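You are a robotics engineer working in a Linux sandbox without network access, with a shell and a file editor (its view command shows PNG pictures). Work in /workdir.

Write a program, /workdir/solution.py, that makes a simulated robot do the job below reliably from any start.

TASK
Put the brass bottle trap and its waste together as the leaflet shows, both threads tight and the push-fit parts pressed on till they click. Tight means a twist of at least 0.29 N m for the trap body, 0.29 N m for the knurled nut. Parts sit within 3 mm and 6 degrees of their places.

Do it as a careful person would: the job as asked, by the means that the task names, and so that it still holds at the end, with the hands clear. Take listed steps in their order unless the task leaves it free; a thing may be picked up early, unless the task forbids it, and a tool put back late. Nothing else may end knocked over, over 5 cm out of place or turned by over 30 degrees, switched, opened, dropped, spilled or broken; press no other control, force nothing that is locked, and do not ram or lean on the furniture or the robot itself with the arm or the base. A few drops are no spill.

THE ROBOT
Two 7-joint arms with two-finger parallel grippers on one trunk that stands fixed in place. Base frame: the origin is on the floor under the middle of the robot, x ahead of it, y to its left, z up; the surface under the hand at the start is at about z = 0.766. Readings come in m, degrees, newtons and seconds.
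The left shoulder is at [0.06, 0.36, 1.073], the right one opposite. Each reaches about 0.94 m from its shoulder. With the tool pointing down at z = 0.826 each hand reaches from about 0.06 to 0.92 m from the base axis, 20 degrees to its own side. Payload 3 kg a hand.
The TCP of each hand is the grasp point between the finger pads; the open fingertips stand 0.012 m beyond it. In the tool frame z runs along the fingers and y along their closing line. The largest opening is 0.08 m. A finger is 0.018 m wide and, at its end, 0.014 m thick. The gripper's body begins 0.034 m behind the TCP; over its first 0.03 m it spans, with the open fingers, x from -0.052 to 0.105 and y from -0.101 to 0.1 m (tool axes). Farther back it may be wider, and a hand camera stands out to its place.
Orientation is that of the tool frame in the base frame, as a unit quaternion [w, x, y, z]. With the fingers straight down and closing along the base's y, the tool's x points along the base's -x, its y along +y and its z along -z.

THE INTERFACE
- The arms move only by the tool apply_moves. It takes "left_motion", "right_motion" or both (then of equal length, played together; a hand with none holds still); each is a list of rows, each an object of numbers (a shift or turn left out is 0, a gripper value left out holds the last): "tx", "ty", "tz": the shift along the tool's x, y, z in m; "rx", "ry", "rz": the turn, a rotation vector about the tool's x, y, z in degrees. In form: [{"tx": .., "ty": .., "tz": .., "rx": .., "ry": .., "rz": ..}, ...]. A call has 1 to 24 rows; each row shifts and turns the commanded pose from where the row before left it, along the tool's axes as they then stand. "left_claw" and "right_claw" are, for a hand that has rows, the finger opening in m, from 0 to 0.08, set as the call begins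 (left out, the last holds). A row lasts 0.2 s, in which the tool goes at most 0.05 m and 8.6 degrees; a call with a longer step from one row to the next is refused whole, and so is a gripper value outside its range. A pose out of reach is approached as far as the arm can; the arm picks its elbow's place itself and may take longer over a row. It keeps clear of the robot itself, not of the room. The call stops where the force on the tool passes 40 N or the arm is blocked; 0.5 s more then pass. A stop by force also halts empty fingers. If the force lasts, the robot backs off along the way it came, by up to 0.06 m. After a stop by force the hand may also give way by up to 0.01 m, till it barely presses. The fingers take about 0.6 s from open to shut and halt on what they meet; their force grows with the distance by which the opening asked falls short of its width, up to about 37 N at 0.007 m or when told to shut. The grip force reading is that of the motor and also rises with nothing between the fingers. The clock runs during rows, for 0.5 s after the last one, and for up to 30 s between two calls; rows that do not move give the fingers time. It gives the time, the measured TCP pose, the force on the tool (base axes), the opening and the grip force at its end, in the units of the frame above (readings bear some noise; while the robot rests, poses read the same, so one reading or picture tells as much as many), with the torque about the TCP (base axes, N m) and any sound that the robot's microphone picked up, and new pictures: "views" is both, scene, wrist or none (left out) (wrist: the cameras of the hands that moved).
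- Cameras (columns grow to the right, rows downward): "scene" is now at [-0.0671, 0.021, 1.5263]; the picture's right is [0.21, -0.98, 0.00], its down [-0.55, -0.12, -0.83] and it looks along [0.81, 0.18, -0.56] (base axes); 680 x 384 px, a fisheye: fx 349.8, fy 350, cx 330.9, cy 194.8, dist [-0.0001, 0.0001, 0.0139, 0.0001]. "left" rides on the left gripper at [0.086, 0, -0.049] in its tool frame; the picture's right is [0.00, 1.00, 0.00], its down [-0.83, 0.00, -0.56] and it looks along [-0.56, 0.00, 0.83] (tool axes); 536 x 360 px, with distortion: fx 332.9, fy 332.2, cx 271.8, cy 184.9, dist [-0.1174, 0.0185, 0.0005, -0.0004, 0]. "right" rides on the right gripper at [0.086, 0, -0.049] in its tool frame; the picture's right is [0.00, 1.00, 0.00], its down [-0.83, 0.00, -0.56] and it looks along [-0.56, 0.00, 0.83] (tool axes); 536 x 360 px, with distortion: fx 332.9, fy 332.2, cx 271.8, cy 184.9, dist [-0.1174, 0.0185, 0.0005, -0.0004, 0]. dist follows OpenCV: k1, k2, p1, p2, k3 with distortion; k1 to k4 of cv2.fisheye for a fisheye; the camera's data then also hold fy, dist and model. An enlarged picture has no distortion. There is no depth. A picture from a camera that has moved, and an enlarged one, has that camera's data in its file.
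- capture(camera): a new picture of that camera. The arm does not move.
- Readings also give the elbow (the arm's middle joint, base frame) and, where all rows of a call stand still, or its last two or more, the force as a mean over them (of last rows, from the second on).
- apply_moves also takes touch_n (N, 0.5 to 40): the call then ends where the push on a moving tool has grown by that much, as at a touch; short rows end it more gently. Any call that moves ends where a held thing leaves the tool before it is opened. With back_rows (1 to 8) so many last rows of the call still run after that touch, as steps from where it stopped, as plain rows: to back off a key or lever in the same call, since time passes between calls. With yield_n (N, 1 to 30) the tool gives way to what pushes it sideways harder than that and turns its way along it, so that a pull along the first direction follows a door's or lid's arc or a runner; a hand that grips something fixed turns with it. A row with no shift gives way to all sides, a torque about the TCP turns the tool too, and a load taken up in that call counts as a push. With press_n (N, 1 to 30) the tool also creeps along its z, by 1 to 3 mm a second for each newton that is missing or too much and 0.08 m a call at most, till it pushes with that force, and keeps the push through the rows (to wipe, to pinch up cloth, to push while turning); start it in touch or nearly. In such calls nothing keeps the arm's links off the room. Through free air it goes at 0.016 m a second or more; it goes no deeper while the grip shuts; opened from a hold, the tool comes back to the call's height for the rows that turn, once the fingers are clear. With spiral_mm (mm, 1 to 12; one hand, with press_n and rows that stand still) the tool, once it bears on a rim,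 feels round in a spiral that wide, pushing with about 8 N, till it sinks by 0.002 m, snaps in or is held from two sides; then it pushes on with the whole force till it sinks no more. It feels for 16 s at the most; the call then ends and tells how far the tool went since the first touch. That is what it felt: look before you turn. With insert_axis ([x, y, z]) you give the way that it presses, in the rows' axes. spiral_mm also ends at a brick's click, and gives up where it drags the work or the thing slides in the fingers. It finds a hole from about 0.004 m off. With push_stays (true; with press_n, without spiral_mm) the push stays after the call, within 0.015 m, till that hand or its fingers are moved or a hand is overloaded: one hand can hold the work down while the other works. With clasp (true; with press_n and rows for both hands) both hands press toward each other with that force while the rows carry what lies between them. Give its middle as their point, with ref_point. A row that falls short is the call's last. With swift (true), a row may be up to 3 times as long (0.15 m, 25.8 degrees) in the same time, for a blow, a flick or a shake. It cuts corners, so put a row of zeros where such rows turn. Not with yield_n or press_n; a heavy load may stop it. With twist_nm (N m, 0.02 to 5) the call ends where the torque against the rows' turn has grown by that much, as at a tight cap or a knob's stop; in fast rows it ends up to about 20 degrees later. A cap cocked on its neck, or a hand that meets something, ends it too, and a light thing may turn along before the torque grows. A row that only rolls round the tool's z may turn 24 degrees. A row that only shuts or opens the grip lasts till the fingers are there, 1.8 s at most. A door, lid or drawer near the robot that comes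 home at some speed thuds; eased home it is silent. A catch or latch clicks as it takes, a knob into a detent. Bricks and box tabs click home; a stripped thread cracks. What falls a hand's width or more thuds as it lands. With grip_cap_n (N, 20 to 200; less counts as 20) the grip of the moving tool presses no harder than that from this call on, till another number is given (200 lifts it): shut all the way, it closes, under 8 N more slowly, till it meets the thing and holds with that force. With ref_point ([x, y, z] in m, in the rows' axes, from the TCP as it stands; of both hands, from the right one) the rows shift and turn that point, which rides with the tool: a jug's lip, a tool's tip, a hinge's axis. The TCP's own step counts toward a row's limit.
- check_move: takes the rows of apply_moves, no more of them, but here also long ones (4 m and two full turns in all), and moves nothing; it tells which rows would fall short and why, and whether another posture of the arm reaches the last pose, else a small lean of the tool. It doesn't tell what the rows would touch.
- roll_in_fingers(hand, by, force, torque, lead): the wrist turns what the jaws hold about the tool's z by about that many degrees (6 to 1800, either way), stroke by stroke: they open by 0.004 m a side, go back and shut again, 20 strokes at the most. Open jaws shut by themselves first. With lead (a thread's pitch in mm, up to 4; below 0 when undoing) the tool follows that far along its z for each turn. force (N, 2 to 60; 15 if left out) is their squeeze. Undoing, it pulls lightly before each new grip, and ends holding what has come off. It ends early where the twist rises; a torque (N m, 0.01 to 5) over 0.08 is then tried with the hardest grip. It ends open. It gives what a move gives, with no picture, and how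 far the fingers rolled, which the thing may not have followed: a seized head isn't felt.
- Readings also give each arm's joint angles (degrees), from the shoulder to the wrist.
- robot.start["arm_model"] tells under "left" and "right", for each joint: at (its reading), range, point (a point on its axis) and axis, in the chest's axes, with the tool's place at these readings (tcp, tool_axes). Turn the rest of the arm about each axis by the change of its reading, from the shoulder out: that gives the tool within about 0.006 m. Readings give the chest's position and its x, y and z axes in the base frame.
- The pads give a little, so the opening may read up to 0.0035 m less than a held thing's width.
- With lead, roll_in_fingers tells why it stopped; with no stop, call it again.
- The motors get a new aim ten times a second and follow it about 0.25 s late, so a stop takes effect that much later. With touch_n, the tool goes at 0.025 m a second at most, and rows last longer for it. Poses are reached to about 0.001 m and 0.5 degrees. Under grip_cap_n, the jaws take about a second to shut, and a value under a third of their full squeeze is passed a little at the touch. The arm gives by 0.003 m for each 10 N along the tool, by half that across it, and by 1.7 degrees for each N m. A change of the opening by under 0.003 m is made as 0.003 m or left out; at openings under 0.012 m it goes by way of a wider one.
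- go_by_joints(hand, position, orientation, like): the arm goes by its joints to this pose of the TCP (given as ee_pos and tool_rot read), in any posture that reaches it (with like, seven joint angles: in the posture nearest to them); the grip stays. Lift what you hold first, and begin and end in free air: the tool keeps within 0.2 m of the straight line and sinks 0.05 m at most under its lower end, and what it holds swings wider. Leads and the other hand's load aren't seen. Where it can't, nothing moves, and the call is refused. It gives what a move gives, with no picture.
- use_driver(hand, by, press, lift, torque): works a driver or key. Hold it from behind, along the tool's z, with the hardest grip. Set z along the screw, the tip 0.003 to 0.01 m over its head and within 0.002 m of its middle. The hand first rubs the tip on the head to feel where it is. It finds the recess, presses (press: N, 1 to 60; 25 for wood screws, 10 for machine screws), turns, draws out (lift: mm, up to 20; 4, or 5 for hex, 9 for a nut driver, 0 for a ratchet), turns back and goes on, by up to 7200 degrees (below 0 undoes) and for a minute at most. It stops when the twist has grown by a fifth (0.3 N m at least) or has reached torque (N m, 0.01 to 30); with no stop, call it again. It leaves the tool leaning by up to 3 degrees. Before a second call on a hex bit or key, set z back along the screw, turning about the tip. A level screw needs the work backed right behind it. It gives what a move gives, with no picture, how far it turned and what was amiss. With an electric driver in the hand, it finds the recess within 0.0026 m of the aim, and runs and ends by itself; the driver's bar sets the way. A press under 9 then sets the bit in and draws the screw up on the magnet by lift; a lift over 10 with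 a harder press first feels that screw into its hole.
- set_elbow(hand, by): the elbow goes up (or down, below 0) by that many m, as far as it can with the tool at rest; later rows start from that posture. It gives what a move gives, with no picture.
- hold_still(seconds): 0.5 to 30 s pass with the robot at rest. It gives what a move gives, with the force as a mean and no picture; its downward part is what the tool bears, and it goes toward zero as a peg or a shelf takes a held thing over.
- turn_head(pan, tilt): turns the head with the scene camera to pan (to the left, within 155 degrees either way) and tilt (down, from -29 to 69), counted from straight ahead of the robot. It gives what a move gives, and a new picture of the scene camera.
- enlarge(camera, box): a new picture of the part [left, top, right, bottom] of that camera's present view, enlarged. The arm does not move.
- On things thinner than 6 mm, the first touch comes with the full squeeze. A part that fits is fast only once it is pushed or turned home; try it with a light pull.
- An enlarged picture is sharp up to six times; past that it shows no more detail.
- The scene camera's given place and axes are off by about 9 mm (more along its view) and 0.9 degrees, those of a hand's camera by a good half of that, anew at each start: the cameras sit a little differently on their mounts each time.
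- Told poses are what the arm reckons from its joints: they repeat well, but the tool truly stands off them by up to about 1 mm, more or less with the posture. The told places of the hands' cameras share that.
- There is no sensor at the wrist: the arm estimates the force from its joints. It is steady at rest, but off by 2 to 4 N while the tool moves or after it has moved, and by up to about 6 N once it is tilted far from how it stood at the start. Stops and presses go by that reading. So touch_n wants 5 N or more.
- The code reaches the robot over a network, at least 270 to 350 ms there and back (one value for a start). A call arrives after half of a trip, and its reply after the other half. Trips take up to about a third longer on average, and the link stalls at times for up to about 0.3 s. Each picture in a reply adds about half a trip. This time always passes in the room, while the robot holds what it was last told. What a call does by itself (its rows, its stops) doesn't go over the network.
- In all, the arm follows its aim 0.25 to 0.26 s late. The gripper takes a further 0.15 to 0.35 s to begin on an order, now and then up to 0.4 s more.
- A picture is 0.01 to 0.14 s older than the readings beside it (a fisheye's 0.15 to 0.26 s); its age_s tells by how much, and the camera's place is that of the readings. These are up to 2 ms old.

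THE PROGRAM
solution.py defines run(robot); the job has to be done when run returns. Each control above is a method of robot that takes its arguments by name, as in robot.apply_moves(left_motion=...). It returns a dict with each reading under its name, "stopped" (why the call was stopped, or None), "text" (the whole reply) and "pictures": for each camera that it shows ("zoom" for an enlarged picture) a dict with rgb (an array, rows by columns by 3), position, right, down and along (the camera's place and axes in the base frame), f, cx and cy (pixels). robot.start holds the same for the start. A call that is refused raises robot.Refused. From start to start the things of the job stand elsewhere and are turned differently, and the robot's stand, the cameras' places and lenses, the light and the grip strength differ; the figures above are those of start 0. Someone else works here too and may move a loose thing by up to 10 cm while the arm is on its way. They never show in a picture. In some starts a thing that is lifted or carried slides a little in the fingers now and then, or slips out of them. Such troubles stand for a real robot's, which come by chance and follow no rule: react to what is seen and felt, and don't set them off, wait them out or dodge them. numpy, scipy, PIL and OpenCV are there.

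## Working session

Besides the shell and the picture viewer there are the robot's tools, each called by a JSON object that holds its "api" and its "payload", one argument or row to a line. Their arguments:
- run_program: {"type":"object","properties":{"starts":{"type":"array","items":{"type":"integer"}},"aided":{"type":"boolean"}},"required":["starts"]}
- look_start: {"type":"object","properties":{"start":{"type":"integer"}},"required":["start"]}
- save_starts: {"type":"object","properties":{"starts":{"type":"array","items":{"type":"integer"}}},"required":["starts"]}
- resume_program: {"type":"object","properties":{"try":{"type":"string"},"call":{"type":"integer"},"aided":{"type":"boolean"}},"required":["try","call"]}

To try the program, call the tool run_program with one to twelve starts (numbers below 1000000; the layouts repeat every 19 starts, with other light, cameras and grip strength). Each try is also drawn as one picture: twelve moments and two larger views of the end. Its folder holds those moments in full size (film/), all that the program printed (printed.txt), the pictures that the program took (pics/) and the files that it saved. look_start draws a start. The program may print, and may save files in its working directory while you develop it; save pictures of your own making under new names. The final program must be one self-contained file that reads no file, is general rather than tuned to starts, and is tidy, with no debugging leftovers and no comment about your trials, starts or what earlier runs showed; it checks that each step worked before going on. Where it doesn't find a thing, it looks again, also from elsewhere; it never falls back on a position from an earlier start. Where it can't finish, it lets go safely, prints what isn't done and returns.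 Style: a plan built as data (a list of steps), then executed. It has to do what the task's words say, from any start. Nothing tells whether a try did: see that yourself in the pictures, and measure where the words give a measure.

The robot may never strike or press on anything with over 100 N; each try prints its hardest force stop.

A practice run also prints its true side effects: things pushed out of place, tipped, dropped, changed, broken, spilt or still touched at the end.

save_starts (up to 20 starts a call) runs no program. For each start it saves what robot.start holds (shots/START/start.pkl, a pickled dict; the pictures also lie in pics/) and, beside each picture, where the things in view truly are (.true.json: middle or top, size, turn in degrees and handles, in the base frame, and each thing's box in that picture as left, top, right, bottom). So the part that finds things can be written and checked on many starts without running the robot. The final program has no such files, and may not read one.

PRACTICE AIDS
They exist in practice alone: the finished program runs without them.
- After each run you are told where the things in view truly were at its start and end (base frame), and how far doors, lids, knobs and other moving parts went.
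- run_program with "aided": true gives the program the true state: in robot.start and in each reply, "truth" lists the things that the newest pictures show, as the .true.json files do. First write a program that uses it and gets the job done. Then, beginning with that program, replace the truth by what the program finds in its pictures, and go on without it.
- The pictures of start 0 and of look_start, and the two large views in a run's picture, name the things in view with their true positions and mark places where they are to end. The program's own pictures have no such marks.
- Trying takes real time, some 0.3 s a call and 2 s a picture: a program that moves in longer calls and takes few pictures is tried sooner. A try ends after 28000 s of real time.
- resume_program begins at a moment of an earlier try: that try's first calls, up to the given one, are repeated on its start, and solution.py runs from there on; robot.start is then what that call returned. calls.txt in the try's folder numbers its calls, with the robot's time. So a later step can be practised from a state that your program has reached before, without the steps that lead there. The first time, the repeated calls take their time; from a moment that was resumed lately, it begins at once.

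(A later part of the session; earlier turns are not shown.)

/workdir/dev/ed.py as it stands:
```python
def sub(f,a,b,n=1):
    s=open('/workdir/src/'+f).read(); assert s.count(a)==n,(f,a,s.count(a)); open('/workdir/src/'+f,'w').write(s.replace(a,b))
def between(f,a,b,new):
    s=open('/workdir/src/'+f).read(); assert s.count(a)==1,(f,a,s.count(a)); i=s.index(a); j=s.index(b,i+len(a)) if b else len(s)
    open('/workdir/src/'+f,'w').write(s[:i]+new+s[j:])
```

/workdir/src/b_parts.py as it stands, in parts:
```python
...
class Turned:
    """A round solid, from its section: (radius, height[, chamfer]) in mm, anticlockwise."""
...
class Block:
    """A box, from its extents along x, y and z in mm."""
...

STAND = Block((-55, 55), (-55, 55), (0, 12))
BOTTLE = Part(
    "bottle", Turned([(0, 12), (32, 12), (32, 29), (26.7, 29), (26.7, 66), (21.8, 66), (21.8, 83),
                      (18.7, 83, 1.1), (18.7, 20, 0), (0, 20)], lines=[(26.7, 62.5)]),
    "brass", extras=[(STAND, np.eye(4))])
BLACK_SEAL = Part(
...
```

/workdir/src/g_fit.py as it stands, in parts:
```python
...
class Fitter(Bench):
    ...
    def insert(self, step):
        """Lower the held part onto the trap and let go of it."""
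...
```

```bash
cd /workdir; cat src/g_fit.py src/h_screw.py src/i_plan.py
```

```text
def grip_on(part, pose, ground, yaw, tilt):
    """The tool's pose in the part's frame for a grip, or None if the pads would not get hold."""
    dip = FINGERTIP * np.cos(np.radians(tilt)) + 0.009 * abs(np.sin(np.radians(tilt)))
    grip = tool_pose(Z * max(part.pinch * MM, part.tips * MM + dip), yaw, tilt) @ shift(-Y * part.wall * MM)
    down = -(pose @ grip)[2, 2]
    if down < 0.5:
        return None
    tips = apply(pose @ grip, np.array([[-0.009, 0, FINGERTIP], [0.009, 0, FINGERTIP]]))
    grip = grip @ shift(-Z * max(0, ground + 1.2 * MM - tips[:, 2].min()) / down)
    contact = apply(inverse(grip), Z * part.pinch * MM)
    return grip if abs(contact[0]) < 0.007 and contact[2] < 0.011 else None


class Fitter(Bench):
    """Putting the parts on the trap."""

    def __init__(self, robot):
        super().__init__(robot)
        self.origin = None
        self.failed_grips = []

    def put_on(self, step):
        part, room = step.part, self.room
        if self.origin and not self.hand.load and part not in (*room.loose, *room.fitted):
            self.inspect(step)
        if not self.hand.load and part not in room.fitted:
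            self.take(step)
        if self.hand.load:
            self.insert(step)
        self.settle(step)
        self.origin, self.failed_grips = None, []

    def placings(self, step, held):
        """The ways to bring a held part down on the trap."""
        headings = YAWS if step.heading is None else [step.heading]
        return [Option(0, [self.room.on_axis(height, heading) @ inverse(held)
                           for height in (step.mouth + HOVER, step.mouth + 3, step.release)])
                for heading in headings]

    def plan_grip(self, step):
        """Choose the hand and the grip with which the part can be both taken and put on."""
        part, room = step.part, self.room
        poses = [room.loose[part]]
        if part.reversible and lean_of(poses[0]) > 45:
            poses.append(poses[0] @ turn(X * 180, part.shape.centre))
        ground = room.ground(part.middle(poses[0]))[2]
        snug = (part, *room.fitted) if ground + 0.03 < poses[0][2, 3] else (part,)
        best, limit = None, np.inf
        for tilt, pose in itertools.product((0,) if part.wall else TILTS, poses):
            grips = [grip_on(part, pose, ground, yaw, tilt) for yaw in YAWS]
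            tools = [pose @ grip for grip in grips if grip is not None]
            options = [Option(abs(tilt) / 60 + self.grip_cost(pose, tool),
                              [tool @ shift(-Z * 0.08), tool @ shift(-Z * 0.03), tool, shift(Z * 0.04) @ tool])
                       for tool in tools]
            for hand in sorted(self.hands, key=lambda hand: hand is not self.hand):
                extra = 0 if hand is self.hand else 0.2
                taking = best_option(room, hand.arm, options, hand_balls(opening_for(part, 14)), snug, limit - extra)
                if taking is None:
                    continue
                grip = inverse(pose) @ taking.path[2]
                placing = best_option(room, hand.arm, self.placings(replace(step, heading=None), inverse(grip)),
                                      hand_balls(opening_for(part, 10)), room.fitted, limit - extra - taking.cost)
                if placing:
                    best, limit = (hand, pose, taking, grip), taking.cost + placing.cost + extra
        if best is None:
            raise Trouble("there is no way to grip it")
        self.hand, room.loose[part] = best[:2]
        return best[2:]

    def grip_cost(self, pose, tool):
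        """A good grip is from above, with level jaws, shows what lies under the part and is untried."""
        under = unit(apply(inverse(tool @ self.hand.mount) @ pose, -Z * HOVER * MM))
        return (((180 - lean_of(tool)) / 40) ** 2 + 20 * tool[2, 1] ** 2 + 1.5 * (abs(under[1]) > 0.43)
                + sum(abs(tool[:3, 1] @ other[:3, 1]) > 0.85 for other in self.failed_grips))

    def close_in(self, step):
        """Bring the open hand up to the part, looking at it from afar and from near. Gives the grip."""
        part, room = step.part, self.room
        for _ in range(6):
            if part not in room.loose:
                self.find(part)
            taking, grip = self.plan_grip(step)
            self.travel(taking)
            hand, pose = self.hand, room.loose[part]
            hand.open(opening_for(part, 14))
            seen = self.examine(part)
            if seen is None or not agree(part, pose, seen, 0.015):
                continue
            pose, tool = seen, seen @ grip
            hand.glide(tool @ shift(-Z * (0.026 + max(0, part.highest(pose) - tool[2, 3]))))
            seen = self.examine(part)
            if seen is not None and agree(part, pose, seen, 0.004):
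                return grip
            hand.glide(tool @ shift(-Z * 0.08))
        raise Trouble("it is never where it was seen")

    def take(self, step):
        part, room = step.part, self.room
        grip = self.close_in(step)
        hand, tool = self.hand, room.loose[part] @ grip
        self.failed_grips.append(tool)
        near = tool @ shift(-Z * np.linalg.norm((hand.pose - tool)[:3, 3]))
        hand.glide(near)
        hand.feel(tool, 7, 0.004)
        if np.linalg.norm((hand.measured - tool)[:3, 3]) > 0.003:
            hand.glide(near)
            raise Trouble("the fingers met something on their way down")
        width = hand.shut(20 if part.wall else 200) / MM
        if not part.width - 3.8 < width < part.width + 2:
            hand.open(opening_for(part, 14))
            hand.glide(near)
            raise Trouble(f"the fingers shut to {width:.1f} mm")
        self.origin = room.loose.pop(part), tool, hand.joints
        hand.load = part, inverse(grip)
        hand.glide(shift(Z * 0.03) @ hand.pose, 0.015)

    def line_up(self, step):
        """Hold the part over the trap, and measure both. Gives its pose at height 0 on the axis."""
        part, room, hand = step.part, self.room, self.hand
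        for _ in range(3):
            held = hand.load[1]
            self.travel(self.choose(self.placings(step, held), opening_for(part, 10), room.fitted, [hand]))
            tool, mouth = hand.measured, room.on_axis(step.mouth)[:3, 3]
            pose = tool @ held
            view = hand.look([mouth, pose[:3, 3], apply(pose, Z * part.shape.height)], 0.042)
            lever, blockers = part.middle(pose) - tool[:3, 3], hand.solids()[:6]
            likely = level(0.003) + [swing(tool[:3, axis], 3, lever) for axis in (0, 1)]
            possible = [slide(np.cross(Z, tool[:3, 1]), 0.008), slide(Z, 0.01), swing(tool[:3, 1], 20, lever)]
            hit = fit(view, part, pose, likely, blockers)
            slid = fit(view, part, pose, possible, blockers)[1]
            score, seen = better(hit, fit(view, part, slid, likely + [slide(Z, 0.002)], blockers))
            if score > 0.35:
                hand.load = part, inverse(tool) @ seen
            self.locate_trap(view, step.onto)
            if lean_of(hand.pose @ hand.load[1]) < 6:
                return room.heading_of(hand.pose @ hand.load[1])
        raise Trouble("it keeps shifting in the fingers")

    def insert(self, step):
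        """Lower the held part onto the trap and let go of it."""
        part, room, hand = step.part, self.room, self.hand
        self.sounds.clear()
        for attempt in range(3):
            heading = self.line_up(step)
            held = hand.load[1]
            over, down = (room.on_axis(height, heading) @ inverse(held)
                          for height in (step.mouth + 3, step.release - 3))
            hand.glide(over, 0.015)
            hand.feel(down, 6 if part.wall else 8, 0.001 if part.wall else 0.002)
            if attempt and not part.wall and room.height_of(hand.measured @ held) > step.mouth - 2.5:
                hand.play([hand.pose] * 3, press_n=10, spiral_mm=3, insert_axis=(hand.pose[:3, :3].T @ -Z).tolist())
                down = shift(Z * (down - hand.pose)[2, 3]) @ hand.pose
                hand.feel(down, 8)
            if part.wall or room.height_of(hand.measured @ held) < step.mouth - 2.5:
                break
            hand.glide(over)
        else:
            raise Trouble("it does not go on")
        if step.click:
            hand.glide(shift(-Z * 0.006) @ down, MM, touch_n=18)
        hand.open(opening_for(part, 9))
        room.fitted[part] = shift(Z * step.rest * MM) @ turn(Z * heading)
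        hand.glide(hand.pose @ shift(-Z * 0.06), 0.02)

    def inspect(self, step):
        """Look at a part on the trap from above, and note how it sits. Gives its pose, or None."""
        part, room = step.part, self.room
        seat = room.kit @ room.fitted[part] if part in room.fitted else room.on_axis(step.rest)
        top = apply(seat, Z * part.shape.height)
        centre, radius = (part.middle(seat) + top) / 2, part.shape.reach + 0.03
        camera = self.hand.measured @ self.hand.mount
        way = apply(inverse(camera), centre)
        if unit(way)[2] > 0.9 and way[2] < 0.23 and camera[2, 3] > top[2] + 0.03:
            view = self.hand.look(centre, radius)
        else:
            view = self.look_down_on(room.on_axis(max(step.mouth, room.height_of(shift(top))))[:3, 3], radius + 0.02)
        room.fitted[part] = inverse(room.kit) @ seat
        self.locate_trap(view, step.onto)
        seat = room.kit @ room.fitted.pop(part)
        blockers = self.hand.solids() + room.stack()
        turning = [swing(Z, 12)] if part.extras else []
        hit = fit(view, part, seat, [slide(Z, 0.0015)] + level(0.0005) + turning, blockers)
        starts = [shift(Z * rise * MM) @ seat @ turn(lean, part.shape.centre)
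                  for rise in np.arange(3, step.mouth - step.rest + 8, 8)
                  for lean in (0 * X, *(20 * circle(1, 0.8)))]
        blur = blurs_for(view, part, centre)[0]
        rough = [search(view, part, pose, [slide(Z, 0.004)] + leaning(8), blur, blockers) for pose in starts]
        for _, pose in sorted(rough, key=lambda hit: -hit[0])[:3]:
            hit = better(hit, fit(view, part, pose, [slide(Z, 0.002)] + level(0.002) + leaning(5), blockers))
        score, pose = hit
        skin = apply(pose, part.shape.skin(0.004))
        skin = skin[view.shows(skin) & unhidden(view, skin, part.solids(pose) + blockers)]
        if score < 0.4 or view.share(view.coloured(part.colour), skin) < 0.4:
            return None
        room.fitted[part] = shift(Z * step.rest * MM) @ turn(Z * room.heading_of(pose))
        return pose

    def settle(self, step):
        """Check that the part sits in its place and has clicked; press it down till it has."""
        part, room = step.part, self.room
        for presses in range(4):
            pose = self.inspect(step)
            if pose is None:
                raise Trouble("it is not seen on the trap")
            seated = abs(room.height_of(pose) - step.rest) < 2 and lean_of(pose) < 3.5
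            clicked = any("snap" in sound or "click" in sound for sound in self.sounds)
            if seated and (clicked or not step.click or presses):
                return
            if presses < 3:
                self.press(step, pose, presses)
        del room.fitted[part]
        room.loose[part] = pose
        raise Trouble("it does not go down to its seat")

    def press(self, step, pose, presses):
        """Press a part on the trap down with the fingertips, one of them on its higher side."""
        part, room = step.part, self.room
        opening, ledge = part.ledge[0] * MM, step.rest + part.ledge[1]
        top = max(ledge, room.height_of(shift(Z * part.highest(pose)))) + 6
        high_side = heading_of(room.kit[:3, :3].T @ pose[:3, 2]) + 90 * presses
        options = []
        for yaw, tilt in itertools.product(YAWS, (0, 15, -15, -62, -75)):
            tool = tool_pose(0 * Z, yaw, tilt) @ shift([-0.009 * np.sign(tilt), 0, -FINGERTIP])
            above, down = room.on_axis(top) @ tool, room.on_axis(ledge + 1) @ tool
            options.append(Option(abs(tilt) / 15 + 2 * abs(np.cos(np.radians(yaw - high_side))),
                                  [above @ shift(-Z * 0.04), above, down]))
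        option = self.choose(options, opening, room.fitted)
        self.travel(option)
        hand, kit = self.hand, room.kit
        hand.open(opening)
        self.locate_trap(hand.look(part.middle(pose), part.shape.reach + 0.03), step.onto)
        away, above, down = (room.kit @ inverse(kit) @ tool for tool in option.path)
        hand.glide(above, 0.02)
        hand.glide(shift(-Z * 0.014) @ down, MM, touch_n=31 if step.click else 12)
        hand.glide(above, 0.02)
        hand.glide(away @ shift(-Z * 0.02))

    def recover(self):
        """After trouble: put down what is held where it came from, and clear the hand."""
        hand = self.hand
        if hand.load:
            part, (pose, tool, joints) = hand.load[0], self.origin
            self.travel(Option(0, [shift(Z * 0.04) @ tool], joints))
            hand.feel(shift(-Z * 0.003) @ tool, 7)
            hand.open(opening_for(part, 9))
            self.room.loose[part] = pose
            hand.glide(hand.pose @ shift(-Z * 0.06))


def opening_for(part, play):
    return min(0.08, (part.width + play) * MM)


PITCH = 2.0
TURNS = 3
TIGHT = 0.47


class Plumber(Fitter):
    """Screwing the threaded parts tight."""

    def __init__(self, robot):
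        super().__init__(robot)
        self.turned = {}

    def screw_tight(self, step):
        part, room = step.part, self.room
        self.turned.setdefault(part, 0.0)
        tool, span = self.take_up_strokes(step)
        hand, roll = self.hand, lean_of(tool) > 179

        def at(angle, turned):
            """The tool at an angle along its stroke, when the part has been turned so far."""
            height = part.seat + PITCH * max(0, TURNS - turned / 360)
            return room.on_axis(height, -angle) @ tool

        def sweep(first, last, per_row, driving, **guard):
            angles = np.linspace(first, last, int(abs(last - first) / per_row) + 2)[1:]
            return hand.play([at(angle, self.turned[part] + driving * (angle - first)) for angle in angles], **guard)

        angle, twist = 0.0, 0.0
        for _ in range(60):
            if angle > span - 12:
                sweep(angle, 0, 22 if roll else 8.4, False)
                angle = 0.0
            if abs(hand.shut() / MM - part.width + 1) > 3:
                hand.open(opening_for(part, 10))
                raise Trouble("the fingers do not get hold of it")
            free = 360 * TURNS - 25 - self.turned[part]
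            if twist > 0.22:
                stopped = sweep(angle, angle + 1.5 + (TIGHT + 0.05 - twist) / 0.035, 2, True)
            elif free > 5:
                stopped = sweep(angle, min(span, angle + free), 12 if roll else 8.4, True, twist_nm=0.5)
            else:
                stopped = sweep(angle, span, 2.5, True, twist_nm=0.45)
            reached = span / 2 + wrapped(-room.heading_of(hand.measured @ inverse(tool)) - span / 2)
            angle, self.turned[part] = reached, self.turned[part] + reached - angle
            if stopped or free <= 5 or twist > 0.22:
                twist = self.let_go_and_weigh(part)
            hand.open(opening_for(part, 10))
            if twist >= TIGHT:
                break
            if self.turned[part] > 360 * (TURNS + 2):
                break
        if not roll:
            sweep(angle, 0, 8.4, False)
        hand.glide(hand.pose @ shift(-Z * 0.05), 0.02)
        self.check_thread(step, twist)

    def let_go_and_weigh(self, part):
        """The twist that the fingers hold: the drop in the torque as they open."""
        hand = self.hand
        hand.play([hand.pose] * 3)
        held = hand.reading("moment")[2]
        hand.open(opening_for(part, 10))
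        hand.play([hand.pose] * 3)
        return held - hand.reading("moment")[2]

    def take_up_strokes(self, step):
        """Bring a hand round the part, at the beginning of the longest stroke that it can make.

        Gives the tool's pose there in the frame of the part, and the stroke's angle.
        """
        part, room = step.part, self.room
        height = part.seat + PITCH * max(0, TURNS - self.turned[part] / 360)
        room.fitted[part] = shift(Z * (height * MM - room.fitted[part][2, 3])) @ room.fitted[part]
        options = []
        for span, tilt, yaw in itertools.product(step.strokes, step.tilts, YAWS):
            tool = tool_pose(Z * step.grip * MM, yaw, tilt)
            tool = shift(-0.004 * tool[:3, 2] * [1, 1, 0]) @ tool
            arc = [room.on_axis(height, -angle) @ tool for angle in np.linspace(0, span, 7)]
            options.append(Option(250 / span + abs(tilt - step.tilts[0]) / 30, [arc[0] @ shift(-Z * 0.05), *arc]))
        option = self.choose(options, opening_for(part, 10), room.fitted)
        self.travel(option)
        tool = inverse(room.on_axis(height)) @ option.path[1]
        span = 6 * -rotation_of(option.path[2] @ inverse(option.path[1]))[2]
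        self.hand.open(opening_for(part, 10))
        self.locate_trap(self.hand.look(part.middle(room.pose_of(part)), part.shape.reach + 0.03), part)
        if self.hand.feel(room.on_axis(height) @ tool, 8, 0.005):
            self.hand.glide(option.path[0])
            raise Trouble("the fingers met something on their way in")
        return tool, span

    def check_thread(self, step, twist):
        part, room = step.part, self.room
        room.fitted[part] = shift(Z * part.seat * MM) @ turn(Z * (step.heading or 0))
        pose = self.inspect(PutOn(part, step.onto, part.seat + 8, part.seat, part.seat))
        if part not in room.fitted:
            room.fitted[part] = shift(Z * part.seat * MM) @ turn(Z * (step.heading or 0))
        if twist < TIGHT:
            raise Trouble(f"the twist is only {twist:.2f} N m")
        if pose is None or abs(room.height_of(pose) - part.seat) > 2:
            raise Trouble("it is not screwed home")


# ---------------------------------------------------------------- the plan

@dataclass
class Prepare:
    words: str
    action: str

    def do(self, plumber):
        getattr(plumber, self.action)()


@dataclass
class PutOn:
    """Put a part on the trap. The heights are those of its foot over the board, in mm."""
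    part: Part
    onto: Part
    mouth: float            # where it first meets the trap if it is off the axis
    release: float          # how far it is carried down
    rest: float             # where it comes to rest
    click: bool = False
    heading: float = None

    @property
    def words(self):
        return f"put the {self.part.name} on the {self.onto.name}" + " till it clicks" * self.click

    def do(self, plumber):
        plumber.put_on(self)


@dataclass
class Screw:
    """Screw a part tight, gripped so many mm over its foot, with one of the tilts and strokes."""
    part: Part
    onto: Part
    grip: float
    tilts: tuple
    strokes: tuple
    heading: float = None

    @property
    def words(self):
        return f"screw the {self.part.name} tight"

    def do(self, plumber):
        plumber.screw_tight(self)


PLAN = [
    Prepare("find the bottle", "find_kit"),
    Prepare("measure the bottle's place", "measure_kit"),
    Prepare("find the parts", "find_parts"),
    PutOn(BLACK_SEAL, BOTTLE, mouth=83, release=81.5, rest=66),
    PutOn(BODY, BOTTLE, mouth=83, release=77, rest=77, heading=-80),
    Screw(BODY, BOTTLE, grip=66.5, tilts=(0,), strokes=(180, 140, 100), heading=-90),
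    PutOn(TUBE, BODY, mouth=137, release=93, rest=93),
    PutOn(WASHER, TUBE, mouth=203, release=166, rest=137),
    PutOn(NUT, TUBE, mouth=187, release=164, rest=134),
    Screw(NUT, BODY, grip=13, tilts=(-62, -72, -82), strokes=(100, 80, 60)),
    PutOn(WASTE, TUBE, mouth=203, release=187, rest=187, click=True),
    PutOn(WHITE_SEAL, WASTE, mouth=237, release=235.5, rest=231),
    PutOn(FLANGE, WASTE, mouth=237, release=225, rest=225, click=True),
    PutOn(CATCHER, FLANGE, mouth=243, release=225, rest=225),
    PutOn(DOME, CATCHER, mouth=261, release=251, rest=251, click=True),
    Prepare("take the hands clear", "park_both"),
]
LOOSE_PARTS = [step.part for step in PLAN if isinstance(step, PutOn)]
TRIES = 5


def attempt(plumber, step):
    """Do a step, again if need be. Tells whether it worked."""
    for _ in range(TRIES):
        try:
            step.do(plumber)
            return True
        except (Trouble, plumber.robot.Refused) as trouble:
            print(f"Trying to {step.words}: {trouble}")
        try:
            plumber.recover()
        except (Trouble, plumber.robot.Refused) as trouble:
            print(f"Putting it back: {trouble}")
    return False


def run(robot):
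    plumber = Plumber(robot)
    for index, step in enumerate(PLAN):
        if not attempt(plumber, step):
            attempt(plumber, PLAN[-1])
            print("Not done:", "; ".join(step.words for step in PLAN[index:-1] or [step]))
            return
    print("The trap is put together.")
```

```bash
cd /workdir; cat dev/hook.py dev/ed.py dev/recal.py dev/kk.py; cat src/build.sh; cat dev/lg.sh; ls runs
```

```text
# ================================================================ development hook
import time as _time, pickle as _pickle, traceback as _tb
np.set_printoptions(precision=2, suppress=True, linewidth=250)
_LOG = open("log.txt", "w"); _S = dict(n=0, clock=0, truth=[], pic=0, views=[], p=None)
def _log(*a): print("%4d %5.0f" % (_S["n"], _S["clock"]), *a, file=_LOG, flush=True)
_NAMES = {"bottle": "trap bottle", "flange": "waste flange", "dome": "waste dome"}
def _truth(part):
    for t in _S["truth"] or []:
        if t["name"] == _NAMES.get(part.name, part.name): return "TRUE %s yaw %s tilt %s z %s" % (t["centre"], t["yaw"], t["tilt"], t["foot_top_z"])
    return ""
def _pose(part, T):
    return "None" if T is None else "mid %s lean %.1f head %.1f foot %.1f" % ((part.middle(T) * 1e3), lean_of(T), heading_of(T[:3, 0]), T[2, 3] * 1e3)
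class _Proxy:
    def __init__(s, r): s.r = r; s.start = r.start; s.Refused = r.Refused
    def __getattr__(s, name):
        f = getattr(s.r, name)
        def call(**k):
            try: rep = f(**k)
            except s.r.Refused as e:
                _log("REFUSED", name, str(e)[:300]); raise
            _S["n"] += 1; _S["clock"] = rep.get("clock", _S["clock"])
            if rep.get("truth"): _S["truth"] = rep["truth"]
            h = k.get("hand") or ("left" if "left_motion" in k else "right" if "right_motion" in k else None)
            if h:
                extra = [l for l in rep["text"].split("\n") if not l.startswith(("left_", "right_", "clock", "chest", "head ", "left joints allow", "right joints allow", "stops so far", "stopped in"))]
                T = shift(rep[h + "_ee_pos"]); T[:3, :3] = Rotation.from_quat(np.roll(rep[h + "_tool_rot"], -1)).as_matrix()
                _log("   ", name[:5], h[0], len(k.get(h + "_motion", [])), {a.replace(h, ""): (round(b, 4) if isinstance(b, float) else b) for a, b in k.items() if not isinstance(b, list) and a != "hand"} or "",
                     T[:3, 3] * 1e3, "y%.1f l%.1f" % (wrapped(heading_of(T[:3, 1]) - 90), 180 - lean_of(T)), "F", rep[h + "_wrist_force"], "M", rep[h + "_moment"], "w%.1f" % (rep[h + "_gripper_width"] * 1e3),
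                     "q", np.round(rep[h + "_joint angles"]).astype(int), (rep["stopped"] or "")[:70], extra or "")
            return rep
        return call
_fits = []
_fit0 = fit
def fit(view, part, pose, freedoms, blockers=()):
    hit = _fit0(view, part, pose, freedoms, blockers); _fits.append((view, part, hit[0], hit[1], list(blockers))); return hit
_look0 = Camera.look
def _look(s, *a):
    v = _look0(s, *a); v.n = _S["n"]; v.cam = s.name; _S["view"] = v; return v
Camera.look = _look
def _draw(tag, view, items):
    im = cv2.resize(view.rgb, None, fx=2, fy=2, interpolation=cv2.INTER_CUBIC)
    for part, T, bl in items:
        for u in view.project(outline(view, part, T, bl, 5)[0]): cv2.circle(im, (int((2 * u[0] + .5) * 8), int((2 * u[1] + .5) * 8)), 8, (255, 0, 255), -1, cv2.LINE_AA, shift=3)
    cv2.putText(im, "%d %s" % (view.n, tag), (5, 24), 0, .8, (0, 255, 0), 2); cv2.imwrite("v%04d_%s.jpg" % (view.n, tag.split()[0]), im[..., ::-1], [1, 85])
def _keep(kind, view, **k):
    view.maps = {}; v = {a: b for a, b in view.__dict__.items()}; _pickle.dump(dict(kind=kind, view=v, truth=_S["truth"], **k), open("k%04d_%s.pkl" % (view.n, kind), "wb"))
def _state(p):
    h = p.hand
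    return dict(kit=p.room.kit.copy(), fitted={a.name: b for a, b in p.room.fitted.items()}, loose={a.name: b for a, b in p.room.loose.items()}, tool=h.measured, width=float(h.reading("gripper_width")), load=h.load and (h.load[0].name, h.load[1]))
def _wrap(cls, name, after):
    f = getattr(cls, name)
    def g(s, *a, **k):
        i = len(_fits); st = _state(s) if s.room else None
        try: r = f(s, *a, **k)
        except Trouble as e:
            _log(name, "TROUBLE", e)
            if name == "line_up": after(s, a, None, _fits[i:], st)
            raise
        after(s, a, r, _fits[i:], st); return r
    setattr(cls, name, g)
def _sc(fs, part): return " ".join("%.2f" % f[2] for f in fs if f[1] is part)
def _a_examine(s, a, r, fs, st):
    _log("EXAMINE", a[0].name, _sc(fs, a[0]), _pose(a[0], r), _truth(a[0])); _draw("examine " + a[0].name, _S["view"], [(a[0], fs[-1][3] if r is None else r, fs[-1][4])]); _keep("examine", _S["view"], part=a[0].name, state=st, result=r)
def _a_locate(s, a, r, fs, st): _log("LOCATE", a[1].name, "%.2f" % fs[-1][2], "kit", s.room.kit[:3, 3] * 1e3, "moved", (s.room.kit - st["kit"])[:2, 3] * 1e3, "fine", (s.room.pose_of(a[1]) - fs[-1][3])[:2, 3] * 1e3, _truth(a[1])); _S["loc"] = (fs[-1][1], s.room.pose_of(a[1]), fs[-1][4])
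def _a_line(s, a, r, fs, st):
    part, h = a[0].part, s.hand
    if h.load and fs:
        d = (h.measured @ h.load[1]); e = h.measured @ st["load"][1]
        _log("LINEUP", part.name, _sc(fs, part), "in-hand change", (part.middle(d) - part.middle(e)) * 1e3, "foot", (d - e)[:3, 3] * 1e3, rotation_of(d @ inverse(e)), _pose(part, d), _truth(part))
        _draw("lineup " + part.name, _S["view"], [(part, d, h.solids()[:6]), _S["loc"]]); _keep("lineup", _S["view"], part=part.name, state=st, after=_state(s))
def _a_inspect(s, a, r, fs, st):
    part = a[0].part; _log("INSPECT", part.name, _sc(fs, part), _pose(part, r), "height %.1f" % s.room.height_of(r) if r is not None else "", _truth(part))
    _draw("inspect " + part.name, _S["view"], [(part, fs[-1][3] if r is None else r, fs[-1][4]), _S["loc"]]); _keep("inspect", _S["view"], part=part.name, state=st, after=_state(s), result=r)
def _a_survey(s, a, r, fs, st):
    for part in a[1]: _log("SURVEY", part.name, _pose(part, s.room.loose.get(part)))
    for v in a[0]: _draw("survey", v, [(p, T, []) for p, T in s.room.loose.items()]); _keep("survey", v, state=st)
def _a_cal(s, a, r, fs, st): _log("CAL", a[0].side, _sc(fs, BOTTLE), "kit", s.room.kit[:3, 3] * 1e3, "%.2f" % heading_of(s.room.kit[:3, 0]), a[0].camera.correction[:3, 3] * 1e3, rotation_of(a[0].camera.correction), _truth(BOTTLE))
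_wrap(Bench, "examine", _a_examine); _wrap(Bench, "locate_trap", _a_locate); _wrap(Fitter, "line_up", _a_line); _wrap(Fitter, "inspect", _a_inspect); _wrap(Bench, "survey", _a_survey); _wrap(Bench, "calibrate_from", _a_cal)
_wrap(Bench, "touch_bottle", lambda s, a, r, fs, st: _log("TOUCH lift %.1f" % (r * 1e3)))
_wrap(Plumber, "let_go_and_weigh", lambda s, a, r, fs, st: _log("TWIST %.2f turned %.1f" % (r, s.turned[a[0]])))
_wrap(Fitter, "press", lambda s, a, r, fs, st: _log("PRESSED", a[0].part.name))
_attempt0 = attempt
_UNTIL = None
def attempt(p, step):
    if _UNTIL is not None and step is not PLAN[-1] and PLAN.index(step) >= _UNTIL: return False
    _log("=====", PLAN.index(step), step.words, "cpu %.0f" % _time.process_time())
    if p.room:
        _pickle.dump(dict(state=_state(p), corr=[h.camera.correction for h in p.hands], grey=[h.camera.grey for h in p.hands] + [p.head.grey], pose=[h.pose for h in p.hands], opening=[h.opening for h in p.hands], side=p.hand.side, head=p.head_pose, turned={a.name: b for a, b in p.turned.items()}, n=_S["n"]), open("step%02d.pkl" % PLAN.index(step), "wb"))
    try: return _attempt0(p, step)
    except Exception:
        _log(_tb.format_exc()); print(_tb.format_exc()[-600:]); return False
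_run0 = run
def run(robot):
    _run0(_Proxy(robot)); _log("END")
def sub(f,a,b,n=1):
    s=open('/workdir/src/'+f).read(); assert s.count(a)==n,(f,a,s.count(a)); open('/workdir/src/'+f,'w').write(s.replace(a,b))
def between(f,a,b,new):
    s=open('/workdir/src/'+f).read(); assert s.count(a)==1,(f,a,s.count(a)); i=s.index(a); j=s.index(b,i+len(a)) if b else len(s)
    open('/workdir/src/'+f,'w').write(s[:i]+new+s[j:])
from tomo import *
def recal(run):
    vs,kit0=cal_views(run);out={}
    for side,views in (('right',vs[:4]),('left',vs[4:])):
        C=np.eye(4);kit=kit0.copy();C=inverse(views[0].told)@views[0].camera
        for span in (.004,.004):
            S_=[];mid=BOTTLE.middle(kit)
            for v in views:
                v.camera=v.told@C;_,T=fit(v,BOTTLE,kit,level(span)+[slide(unit(mid-v.eye),.7*span),swing(Z,2)]);S_.append((v.told,apply(inverse(v.camera),BOTTLE.middle(T))))
            C,pt,miss=calibrate(S_,mid);C=shift(v.told[:3,:3].T@Z*-(pt-mid)[2])@C;kit[:2,3]=pt[:2]
        out[side]=C
    return out,kit
if __name__=='__main__':
  for s in (0,9,1,2):
    run='017_start%d'%s;C,kit=recal(run);print(run,kit[:3,3]*1e3,C['left'][:3,3]*1e3,rotation_of(C['left']))
    ds=[load(f) for f in sorted(glob.glob('/workdir/runs/%s/k*_examine.pkl'%run))[:4]]
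    for pair in (ds[:2],ds[2:]):
      part=PARTS[pair[0]['part']]
      if pair is not ds[:2] and part is BLACK_SEAL and pair[0] is not ds[0]: continue
      t=truth(pair[0],part)
      for zoff in (-1,0,1):
        out=[]
        for d in pair:
            v=d['view'];v.camera=v.told@C['left']
            T=d['result'].copy();T[:3,:3]=turn(Z*heading_of(T[:3,0]))[:3,:3];T[2,3]=kit[2,3]+(part.pedestal+zoff)*MM
            bl=[(s_,d['state']['tool']@p) for s_,p in fingers(d['state']['width'])]
            sc,T=fit(v,part,T,level(.004),bl);out.append((round(sc,3),(T[:2,3]*1e3-np.array(t['centre'][:2])*1e3-[0,15.5*(part is BODY)])))
        print('  ',part.name,'zoff',zoff,out)
    for f in sorted(glob.glob('/workdir/runs/%s/k*_lineup.pkl'%run))[:2]:
        d=load(f);v=d['view'];v.camera=v.told@C['left'];part=PARTS[d['part']];tool=d['after']['tool'];bl=[(s_,tool@p) for s_,p in fingers(d['after']['width'])]
        T=tool@d['state']['load'][1];lever=part.middle(T)-tool[:3,3]
        sc,T2=fit(v,part,T,level(.003)+[swing(tool[:3,a],3,lever) for a in (0,1)],bl);sc2,K=fit(v,BOTTLE,kit,level(.003),bl+part.solids(T2))
        print('   lineup',part.name,round(sc,2),round(sc2,2),'rel',(part.middle(T2)-K[:3,3])[:2]*1e3,'true',(np.array(truth(d,part)['centre'])-truth(d,BOTTLE)['centre'])[:2]*1e3,'K',K[:2,3]*1e3,'lean %.1f'%lean_of(T2))
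"""load kept views with the current source"""
import sys,pickle,glob,numpy as np,cv2,types
src=''.join(open(f).read() for f in sorted(glob.glob('/workdir/src/[a-i]_*.py')))
S=types.ModuleType('S');sys.modules['S']=S;exec(compile(src,'S','exec'),S.__dict__)
globals().update({k:v for k,v in S.__dict__.items() if not k.startswith('__')})
np.set_printoptions(precision=2,suppress=True,linewidth=200)
PARTS={p.name:p for p in [BOTTLE]+LOOSE_PARTS}
NAMES={"bottle":"trap bottle","flange":"waste flange","dome":"waste dome"}
def load(f):
    d=pickle.load(open(f,'rb'));v=View.__new__(View);v.__dict__.update(d['view']);d['view']=v;return d
def truth(d,part):
    for t in d['truth'] or []:
        if t['name']==NAMES.get(part.name,part.name): return t
def draw(view,items,k=3,crop=None):
    im=cv2.resize(view.rgb,None,fx=k,fy=k,interpolation=cv2.INTER_CUBIC);us=[]
    for (part,T,bl),c in zip(items,[(255,0,255),(0,255,0),(0,255,255)]*3):
        u=view.project(outline(view,part,T,bl,4)[0]);us.append(u)
        for p in u: cv2.circle(im,(int((k*p[0]+(k-1)/2)*8),int((k*p[1]+(k-1)/2)*8)),8,c,-1,cv2.LINE_AA,shift=3)
    if crop is not None:
        lo=np.maximum(us[0].min(0)*k-crop,0).astype(int);hi=(us[0].max(0)*k+crop).astype(int);im=im[lo[1]:hi[1],lo[0]:hi[0]]
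    return im
def show(ims,W=1000):
    for i,im in enumerate(ims): cv2.imwrite('/tmp/_m%d.png'%i,im[...,::-1])
    import subprocess;subprocess.run(['python3','/workdir/dev/mont.py',str(W)]+['/tmp/_m%d.png'%i for i in range(len(ims))])
#!/bin/bash
# build.sh [dev files...] -> /workdir/solution.py
cd /workdir; cat src/[a-i]_*.py > solution.py
for f in "$@"; do echo >> solution.py; cat dev/$f >> solution.py; done
python3 -m py_compile solution.py && wc -l solution.py
#!/bin/bash
# lg.sh run from to : compact log lines between call numbers
awk -v a=$2 -v b=$3 '$1>=a && $1<=b' /workdir/runs/$1/log.txt | sed -e "s/  */ /g" -e "s/stopped in row [0-9]* ([a-z]* hand): the //" -e "s/force on the tool changed.*\?\[/TOUCH [/" -e "s/'//g" -e 's/\[ /[/g' -e 's/, / /g' | cut -c1-${4:-190}
002_start1
003_start0
004_start0
006_start0
007_start0
008_start0
009_start0
010_start0
011_start0
012_start0
013_start0
014_start0
014_start1
014_start2
014_start3
015_start0
015_start3
015_start4
015_start6
015_start7
015_start8
016_start0
016_start1
016_start10
016_start12
016_start14
016_start2
016_start3
016_start5
016_start7
016_start9
017_start0
017_start1
017_start2
017_start9
```

```bash
cd /workdir/dev; cat > /tmp/e1.py <<'EOF'
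import sys; sys.path.insert(0,'/workdir/dev')
from ed import *
sub('b_parts.py','STAND = Block((-55, 55), (-55, 55), (0, 12))','STAND = Block((-55, 55), (-55, 55), (0, 9.8))')
between('b_parts.py','    "bottle", Turned(','    "brass", extras=[(STAND','''    "bottle", Turned([(0, 9.8), (32.6, 9.8, 0), (32.6, 26.5), (26.7, 26.5), (26.7, 66.2), (21, 66.2),
                      (21, 72.5), (21.7, 72.5, 0), (21.7, 83), (18.8, 83, 1), (18.8, 26, 0), (0, 26)],
                     lines=[(26.7, 61.8), (18.8, 65.4)]),
''')
EOF
python3 /tmp/e1.py; grep -n -A5 '^STAND' ../src/b_parts.py; cat tomo.py | head -40; time python3 recal.py
```

```text
141:STAND = Block((-55, 55), (-55, 55), (0, 9.8))
142-BOTTLE = Part(
143-    "bottle", Turned([(0, 9.8), (32.6, 9.8, 0), (32.6, 26.5), (26.7, 26.5), (26.7, 66.2), (21, 66.2),
144-                      (21, 72.5), (21.7, 72.5, 0), (21.7, 83), (18.8, 83, 1), (18.8, 26, 0), (0, 26)],
145-                     lines=[(26.7, 61.8), (18.8, 65.4)]),
146-    "brass", extras=[(STAND, np.eye(4))])
from kk import *
import json,os
def cal_views(run):
    """the 8 calibration views of a run with their corrections"""
    fs=sorted(glob.glob('/workdir/runs/%s/pics/*_zoom.json'%run));st=pickle.load(open('/workdir/runs/%s/step02.pkl'%run,'rb'));out=[]
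    for i,f in enumerate(fs[1:9]):
        j=json.load(open(f));j['rgb']=cv2.imread(f[:-4]+'png')[...,::-1].copy()
        if 'along' not in j: j['along']=j.get('look',j.get('forward'))
        out.append(View(j,st['corr'][1 if i<4 else 0],1))
    return out,st['state']['kit']
def tomo(items,rs,zs,shape_of,hide=True):
    """mean edge strength on circles (r,z); items: (view,pose,blockers)"""
    num=np.zeros((len(zs),len(rs)));den=num.copy()+1e-9
    a=np.arange(0,360,4.);ways=np.c_[np.cos(np.radians(a)),np.sin(np.radians(a)),0*a];tang=np.cross(Z,ways)
    for v,T,bl in items:
        im=cv2.GaussianBlur(v.rgb.astype(np.float32),(0,0),1.0);gx,gy=cv2.Sobel(im,-1,1,0)/8,cv2.Sobel(im,-1,0,1)/8
        for j,z in enumerate(zs):
            P=apply(T,(rs[:,None,None]*ways+Z*z)*MM);u=v.project(P).astype(np.float32);t=v.project(P+1e-4*tang@T[:3,:3].T)-u;n=unit(t[...,::-1]*[-1,1])
            g=np.linalg.norm(cv2.remap(gx,u[...,0],u[...,1],1)*n[...,:1]+cv2.remap(gy,u[...,0],u[...,1],1)*n[...,1:],axis=2);g=g/(g+8)
            Q=P.reshape(-1,3);ok=v.shows(Q)
            if j%5==0:
                Q2=P[2::5,::2].reshape(-1,3);Q2=Q2+unit(v.eye-Q2)*0.0022;vis=unhidden(v,Q2,bl).reshape(-1,45).repeat(5,0).repeat(2,1);vis=np.resize(vis,g.shape)
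            ok=ok.reshape(g.shape)&vis;num[j]+=(g*ok).sum(1);den[j]+=ok.sum(1)
    return num/den*(den>15*len(items)/2)
def picture(m,rs,zs,part,k=24):
    m=np.clip((m-np.percentile(m[m>0],20))/(m.max()-np.percentile(m[m>0],20)),0,1);d=rs[1]-rs[0]
    im=cv2.applyColorMap((255*m[::-1]).astype(np.uint8),cv2.COLORMAP_INFERNO);im=cv2.resize(im,None,fx=k*d,fy=k*d,interpolation=cv2.INTER_CUBIC)
    px=lambda r,z:(int((r-rs[0]+d/2)*k),int((zs[-1]-z+d/2)*k))
    for c in part.shape.circles: cv2.circle(im,px(*(c/MM)),3,(0,255,0),-1)
    for z in range(int(zs[0])+1,int(zs[-1])+1):
        if z%2==0: cv2.putText(im,str(z),(0,px(0,z)[1]+4),0,.4,(255,255,255),1);cv2.line(im,(22,px(0,z)[1]),(30,px(0,z)[1]),(255,255,255))
    for r in range(int(rs[0])+1,int(rs[-1])+1):
        cv2.line(im,(px(r,0)[0],0),(px(r,0)[0],6),(255,255,255))
        if r%2==0: cv2.putText(im,str(r),(px(r,0)[0]-8,20),0,.4,(255,255,255),1)
    return im[...,::-1]
if __name__=='__main__':
    items=[]
    for s in (0,1,2,9):
        vs,kit=cal_views('017_start%d'%s)
        for v in vs[1:4]+vs[5:]:
017_start0 [583.94 125.79 774.9 ] [-0.84 -4.32 -0.8 ] [-0.78 -0.18 -0.23]
   black seal zoff -1 [(0.778, array([1.51, 0.44])), (0.728, array([1.59, 0.59]))]
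   black seal zoff 0 [(0.786, array([0.62, 0.88])), (0.744, array([0.67, 0.9 ]))]
   black seal zoff 1 [(0.783, array([0.  , 1.05])), (0.736, array([-0.09,  1.25]))]
   lineup black seal 0.7 0.62 rel [0.88 2.36] true [1. 2.] K [583.78 125.59] lean 1.8
017_start9 [684.28  74.53 775.2 ] [-0.29 -0.39 -7.34] [-0.13 -0.02 -0.76]
   black seal zoff -1 [(0.724, array([ 1.99, -0.88])), (0.709, array([ 2.34, -0.46]))]
   black seal zoff 0 [(0.739, array([ 1.37, -0.61])), (0.743, array([ 1.47, -0.32]))]
   black seal zoff 1 [(0.762, array([ 0.49, -0.56])), (0.741, array([ 0.63, -0.13]))]
   trap body zoff -1 [(0.619, array([ 2.13, -1.13])), (0.598, array([ 2.34, -1.19]))]
   trap body zoff 0 [(0.627, array([ 1.72, -0.72])), (0.599, array([ 1.38, -0.17]))]
   trap body zoff 1 [(0.63, array([ 1.39, -0.43])), (0.57, array([0.87, 0.51]))]
   lineup black seal 0.72 0.63 rel [1.54 0.38] true [1. 0.] K [684.01  74.28] lean 2.0
   lineup trap body 0.6 0.61 rel [0.6  0.32] true [  3. -16.] K [684.    74.14] lean 1.0
017_start1 [581.41  75.39 774.9 ] [  1.36   1.21 -16.07] [-0.5  -0.21 -0.21]
   black seal zoff -1 [(0.749, array([-0.61, -0.37])), (0.72, array([-0.27, -0.17]))]
   black seal zoff 0 [(0.765, array([-1.27, -0.01])), (0.731, array([-1.08,  0.11]))]
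   black seal zoff 1 [(0.77, array([-1.86,  0.3 ])), (0.723, array([-2.07,  0.64]))]
   trap body zoff -1 [(0.619, array([-0.14,  0.23])), (0.627, array([-0.  ,  0.17]))]
   trap body zoff 0 [(0.624, array([-0.85,  0.7 ])), (0.614, array([-0.64,  0.56]))]
   trap body zoff 1 [(0.625, array([-1.36,  1.07])), (0.579, array([-1.46,  1.02]))]
   lineup black seal 0.69 0.61 rel [-1.55  1.04] true [-1.  1.] K [581.45  75.28] lean 0.9
   lineup trap body 0.61 0.59 rel [-1.72  1.58] true [  2. -15.] K [582.77  74.77] lean 0.4
017_start2 [583.65 125.47 774.  ] [-3.13 -1.95 -0.09] [0.29 0.48 0.67]
   black seal zoff -1 [(0.747, array([1.66, 0.18])), (0.684, array([ 1.69, -0.06]))]
   black seal zoff 0 [(0.767, array([0.87, 0.41])), (0.719, array([0.76, 0.19]))]
   black seal zoff 1 [(0.776, array([0.25, 0.45])), (0.723, array([-0.07,  0.47]))]
real	0m34.385s
user	0m31.590s
sys	0m2.676s
```

```bash
cd /workdir; grep -n "TWIST\|=====" runs/017_start9/log.txt | cut -c1-100 | head -70; grep -n "TWIST" runs/017_start1/log.txt | cut -c1-100 | head -40
```

```text
1:   0     0 ===== 0 find the bottle cpu 1
4:   4     6 ===== 1 measure the bottle's place cpu 19
24:  26    76 ===== 2 find the parts cpu 32
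37:  33    83 ===== 3 put the black seal on the bottle cpu 187
76:  65   180 ===== 4 put the trap body on the bottle cpu 210
96:  82   227 ===== 5 screw the trap body tight cpu 233
129: 114   314 TWIST 0.02 turned 1081.7
136: 120   327 TWIST -0.22 turned 1106.5
142: 125   335 TWIST -0.36 turned 1108.1
148: 130   342 TWIST -0.30 turned 1109.7
154: 135   350 TWIST 0.02 turned 1110.8
160: 140   358 TWIST -0.07 turned 1111.5
166: 145   365 TWIST -0.01 turned 1112.4
172: 150   373 TWIST -0.04 turned 1112.7
178: 155   380 TWIST -0.15 turned 1113.6
184: 160   388 TWIST -0.11 turned 1114.4
190: 165   395 TWIST -0.15 turned 1114.8
196: 170   403 TWIST -0.14 turned 1115.6
202: 175   412 TWIST -0.02 turned 1133.9
208: 180   420 TWIST -0.19 turned 1133.6
214: 185   427 TWIST -0.03 turned 1133.9
220: 190   435 TWIST -0.12 turned 1134.0
226: 195   442 TWIST 0.00 turned 1134.5
232: 200   450 TWIST -0.07 turned 1135.1
238: 205   457 TWIST -0.05 turned 1136.5
244: 210   464 TWIST -0.09 turned 1137.9
250: 215   472 TWIST -0.15 turned 1139.5
256: 220   482 TWIST -0.11 turned 1155.9
262: 225   489 TWIST -0.02 turned 1156.3
268: 230   497 TWIST -0.14 turned 1156.8
274: 235   504 TWIST 0.00 turned 1157.8
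280: 240   512 TWIST -0.06 turned 1158.3
286: 245   519 TWIST -0.03 turned 1159.2
292: 250   527 TWIST -0.02 turned 1160.0
298: 255   534 TWIST -0.17 turned 1161.2
304: 260   544 TWIST -0.16 turned 1178.9
310: 265   552 TWIST -0.02 turned 1179.2
316: 270   559 TWIST -0.02 turned 1179.5
322: 275   566 TWIST -0.02 turned 1180.1
328: 280   574 TWIST -0.05 turned 1180.9
334: 285   581 TWIST -0.05 turned 1181.8
340: 290   594 TWIST -0.04 turned 1224.5
346: 295   601 TWIST -0.06 turned 1224.9
352: 300   609 TWIST 0.00 turned 1225.6
358: 305   616 TWIST -0.04 turned 1226.4
364: 310   624 TWIST -0.03 turned 1227.2
370: 315   631 TWIST 0.00 turned 1228.0
376: 320   639 TWIST -0.08 turned 1228.0
382: 325   646 TWIST -0.11 turned 1229.1
388: 330   654 TWIST -0.26 turned 1233.1
394: 335   663 TWIST -0.02 turned 1247.2
400: 340   670 TWIST -0.07 turned 1247.8
406: 345   678 TWIST -0.08 turned 1248.3
412: 350   686 TWIST -0.10 turned 1249.1
418: 355   693 TWIST -0.09 turned 1249.5
424: 360   700 TWIST -0.17 turned 1250.3
431: 366   711 TWIST -0.04 turned 1257.9
437: 371   719 TWIST -0.05 turned 1258.1
443: 376   727 TWIST -0.13 turned 1259.5
449: 381   734 TWIST -0.17 turned 1260.3
461: 391   760 TWIST -0.11 turned 1268.1
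467: 396   768 TWIST 0.00 turned 1268.3
473: 401   775 TWIST -0.08 turned 1269.0
479: 406   783 TWIST -0.06 turned 1269.5
485: 411   790 TWIST -0.06 turned 1269.7
491: 416   798 TWIST -0.09 turned 1270.5
497: 421   805 TWIST -0.09 turned 1271.6
503: 426   812 TWIST -0.10 turned 1272.3
509: 431   820 TWIST -0.20 turned 1273.7
515: 436   830 TWIST -0.19 turned 1290.5
131: 117   313 TWIST -0.10 turned 1095.9
137: 122   320 TWIST -0.17 turned 1096.6
143: 127   329 TWIST 0.01 turned 1102.2
149: 132   336 TWIST -0.21 turned 1103.1
155: 137   343 TWIST -0.10 turned 1104.1
162: 143   360 TWIST -0.12 turned 1169.3
168: 148   367 TWIST -0.07 turned 1171.6
174: 153   376 TWIST -0.07 turned 1188.7
180: 158   383 TWIST -0.05 turned 1188.7
186: 163   391 TWIST -0.07 turned 1188.9
192: 168   398 TWIST -0.06 turned 1190.2
198: 173   405 TWIST 0.06 turned 1190.8
204: 178   412 TWIST -0.01 turned 1191.0
210: 183   420 TWIST -0.09 turned 1192.9
216: 188   430 TWIST -0.06 turned 1212.4
222: 193   437 TWIST -0.17 turned 1213.1
228: 198   444 TWIST -0.05 turned 1213.1
234: 203   452 TWIST -0.08 turned 1215.0
240: 208   462 TWIST 0.07 turned 1234.8
246: 213   469 TWIST -0.13 turned 1236.1
252: 218   476 TWIST -0.02 turned 1236.3
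258: 223   483 TWIST -0.05 turned 1237.0
264: 228   491 TWIST 0.02 turned 1237.4
270: 233   498 TWIST 0.00 turned 1238.1
276: 238   506 TWIST -0.09 turned 1238.5
282: 243   515 TWIST -0.08 turned 1257.4
289: 249   527 TWIST 0.02 turned 1279.1
297: 256   552 TWIST 0.47 turned 1436.2
```

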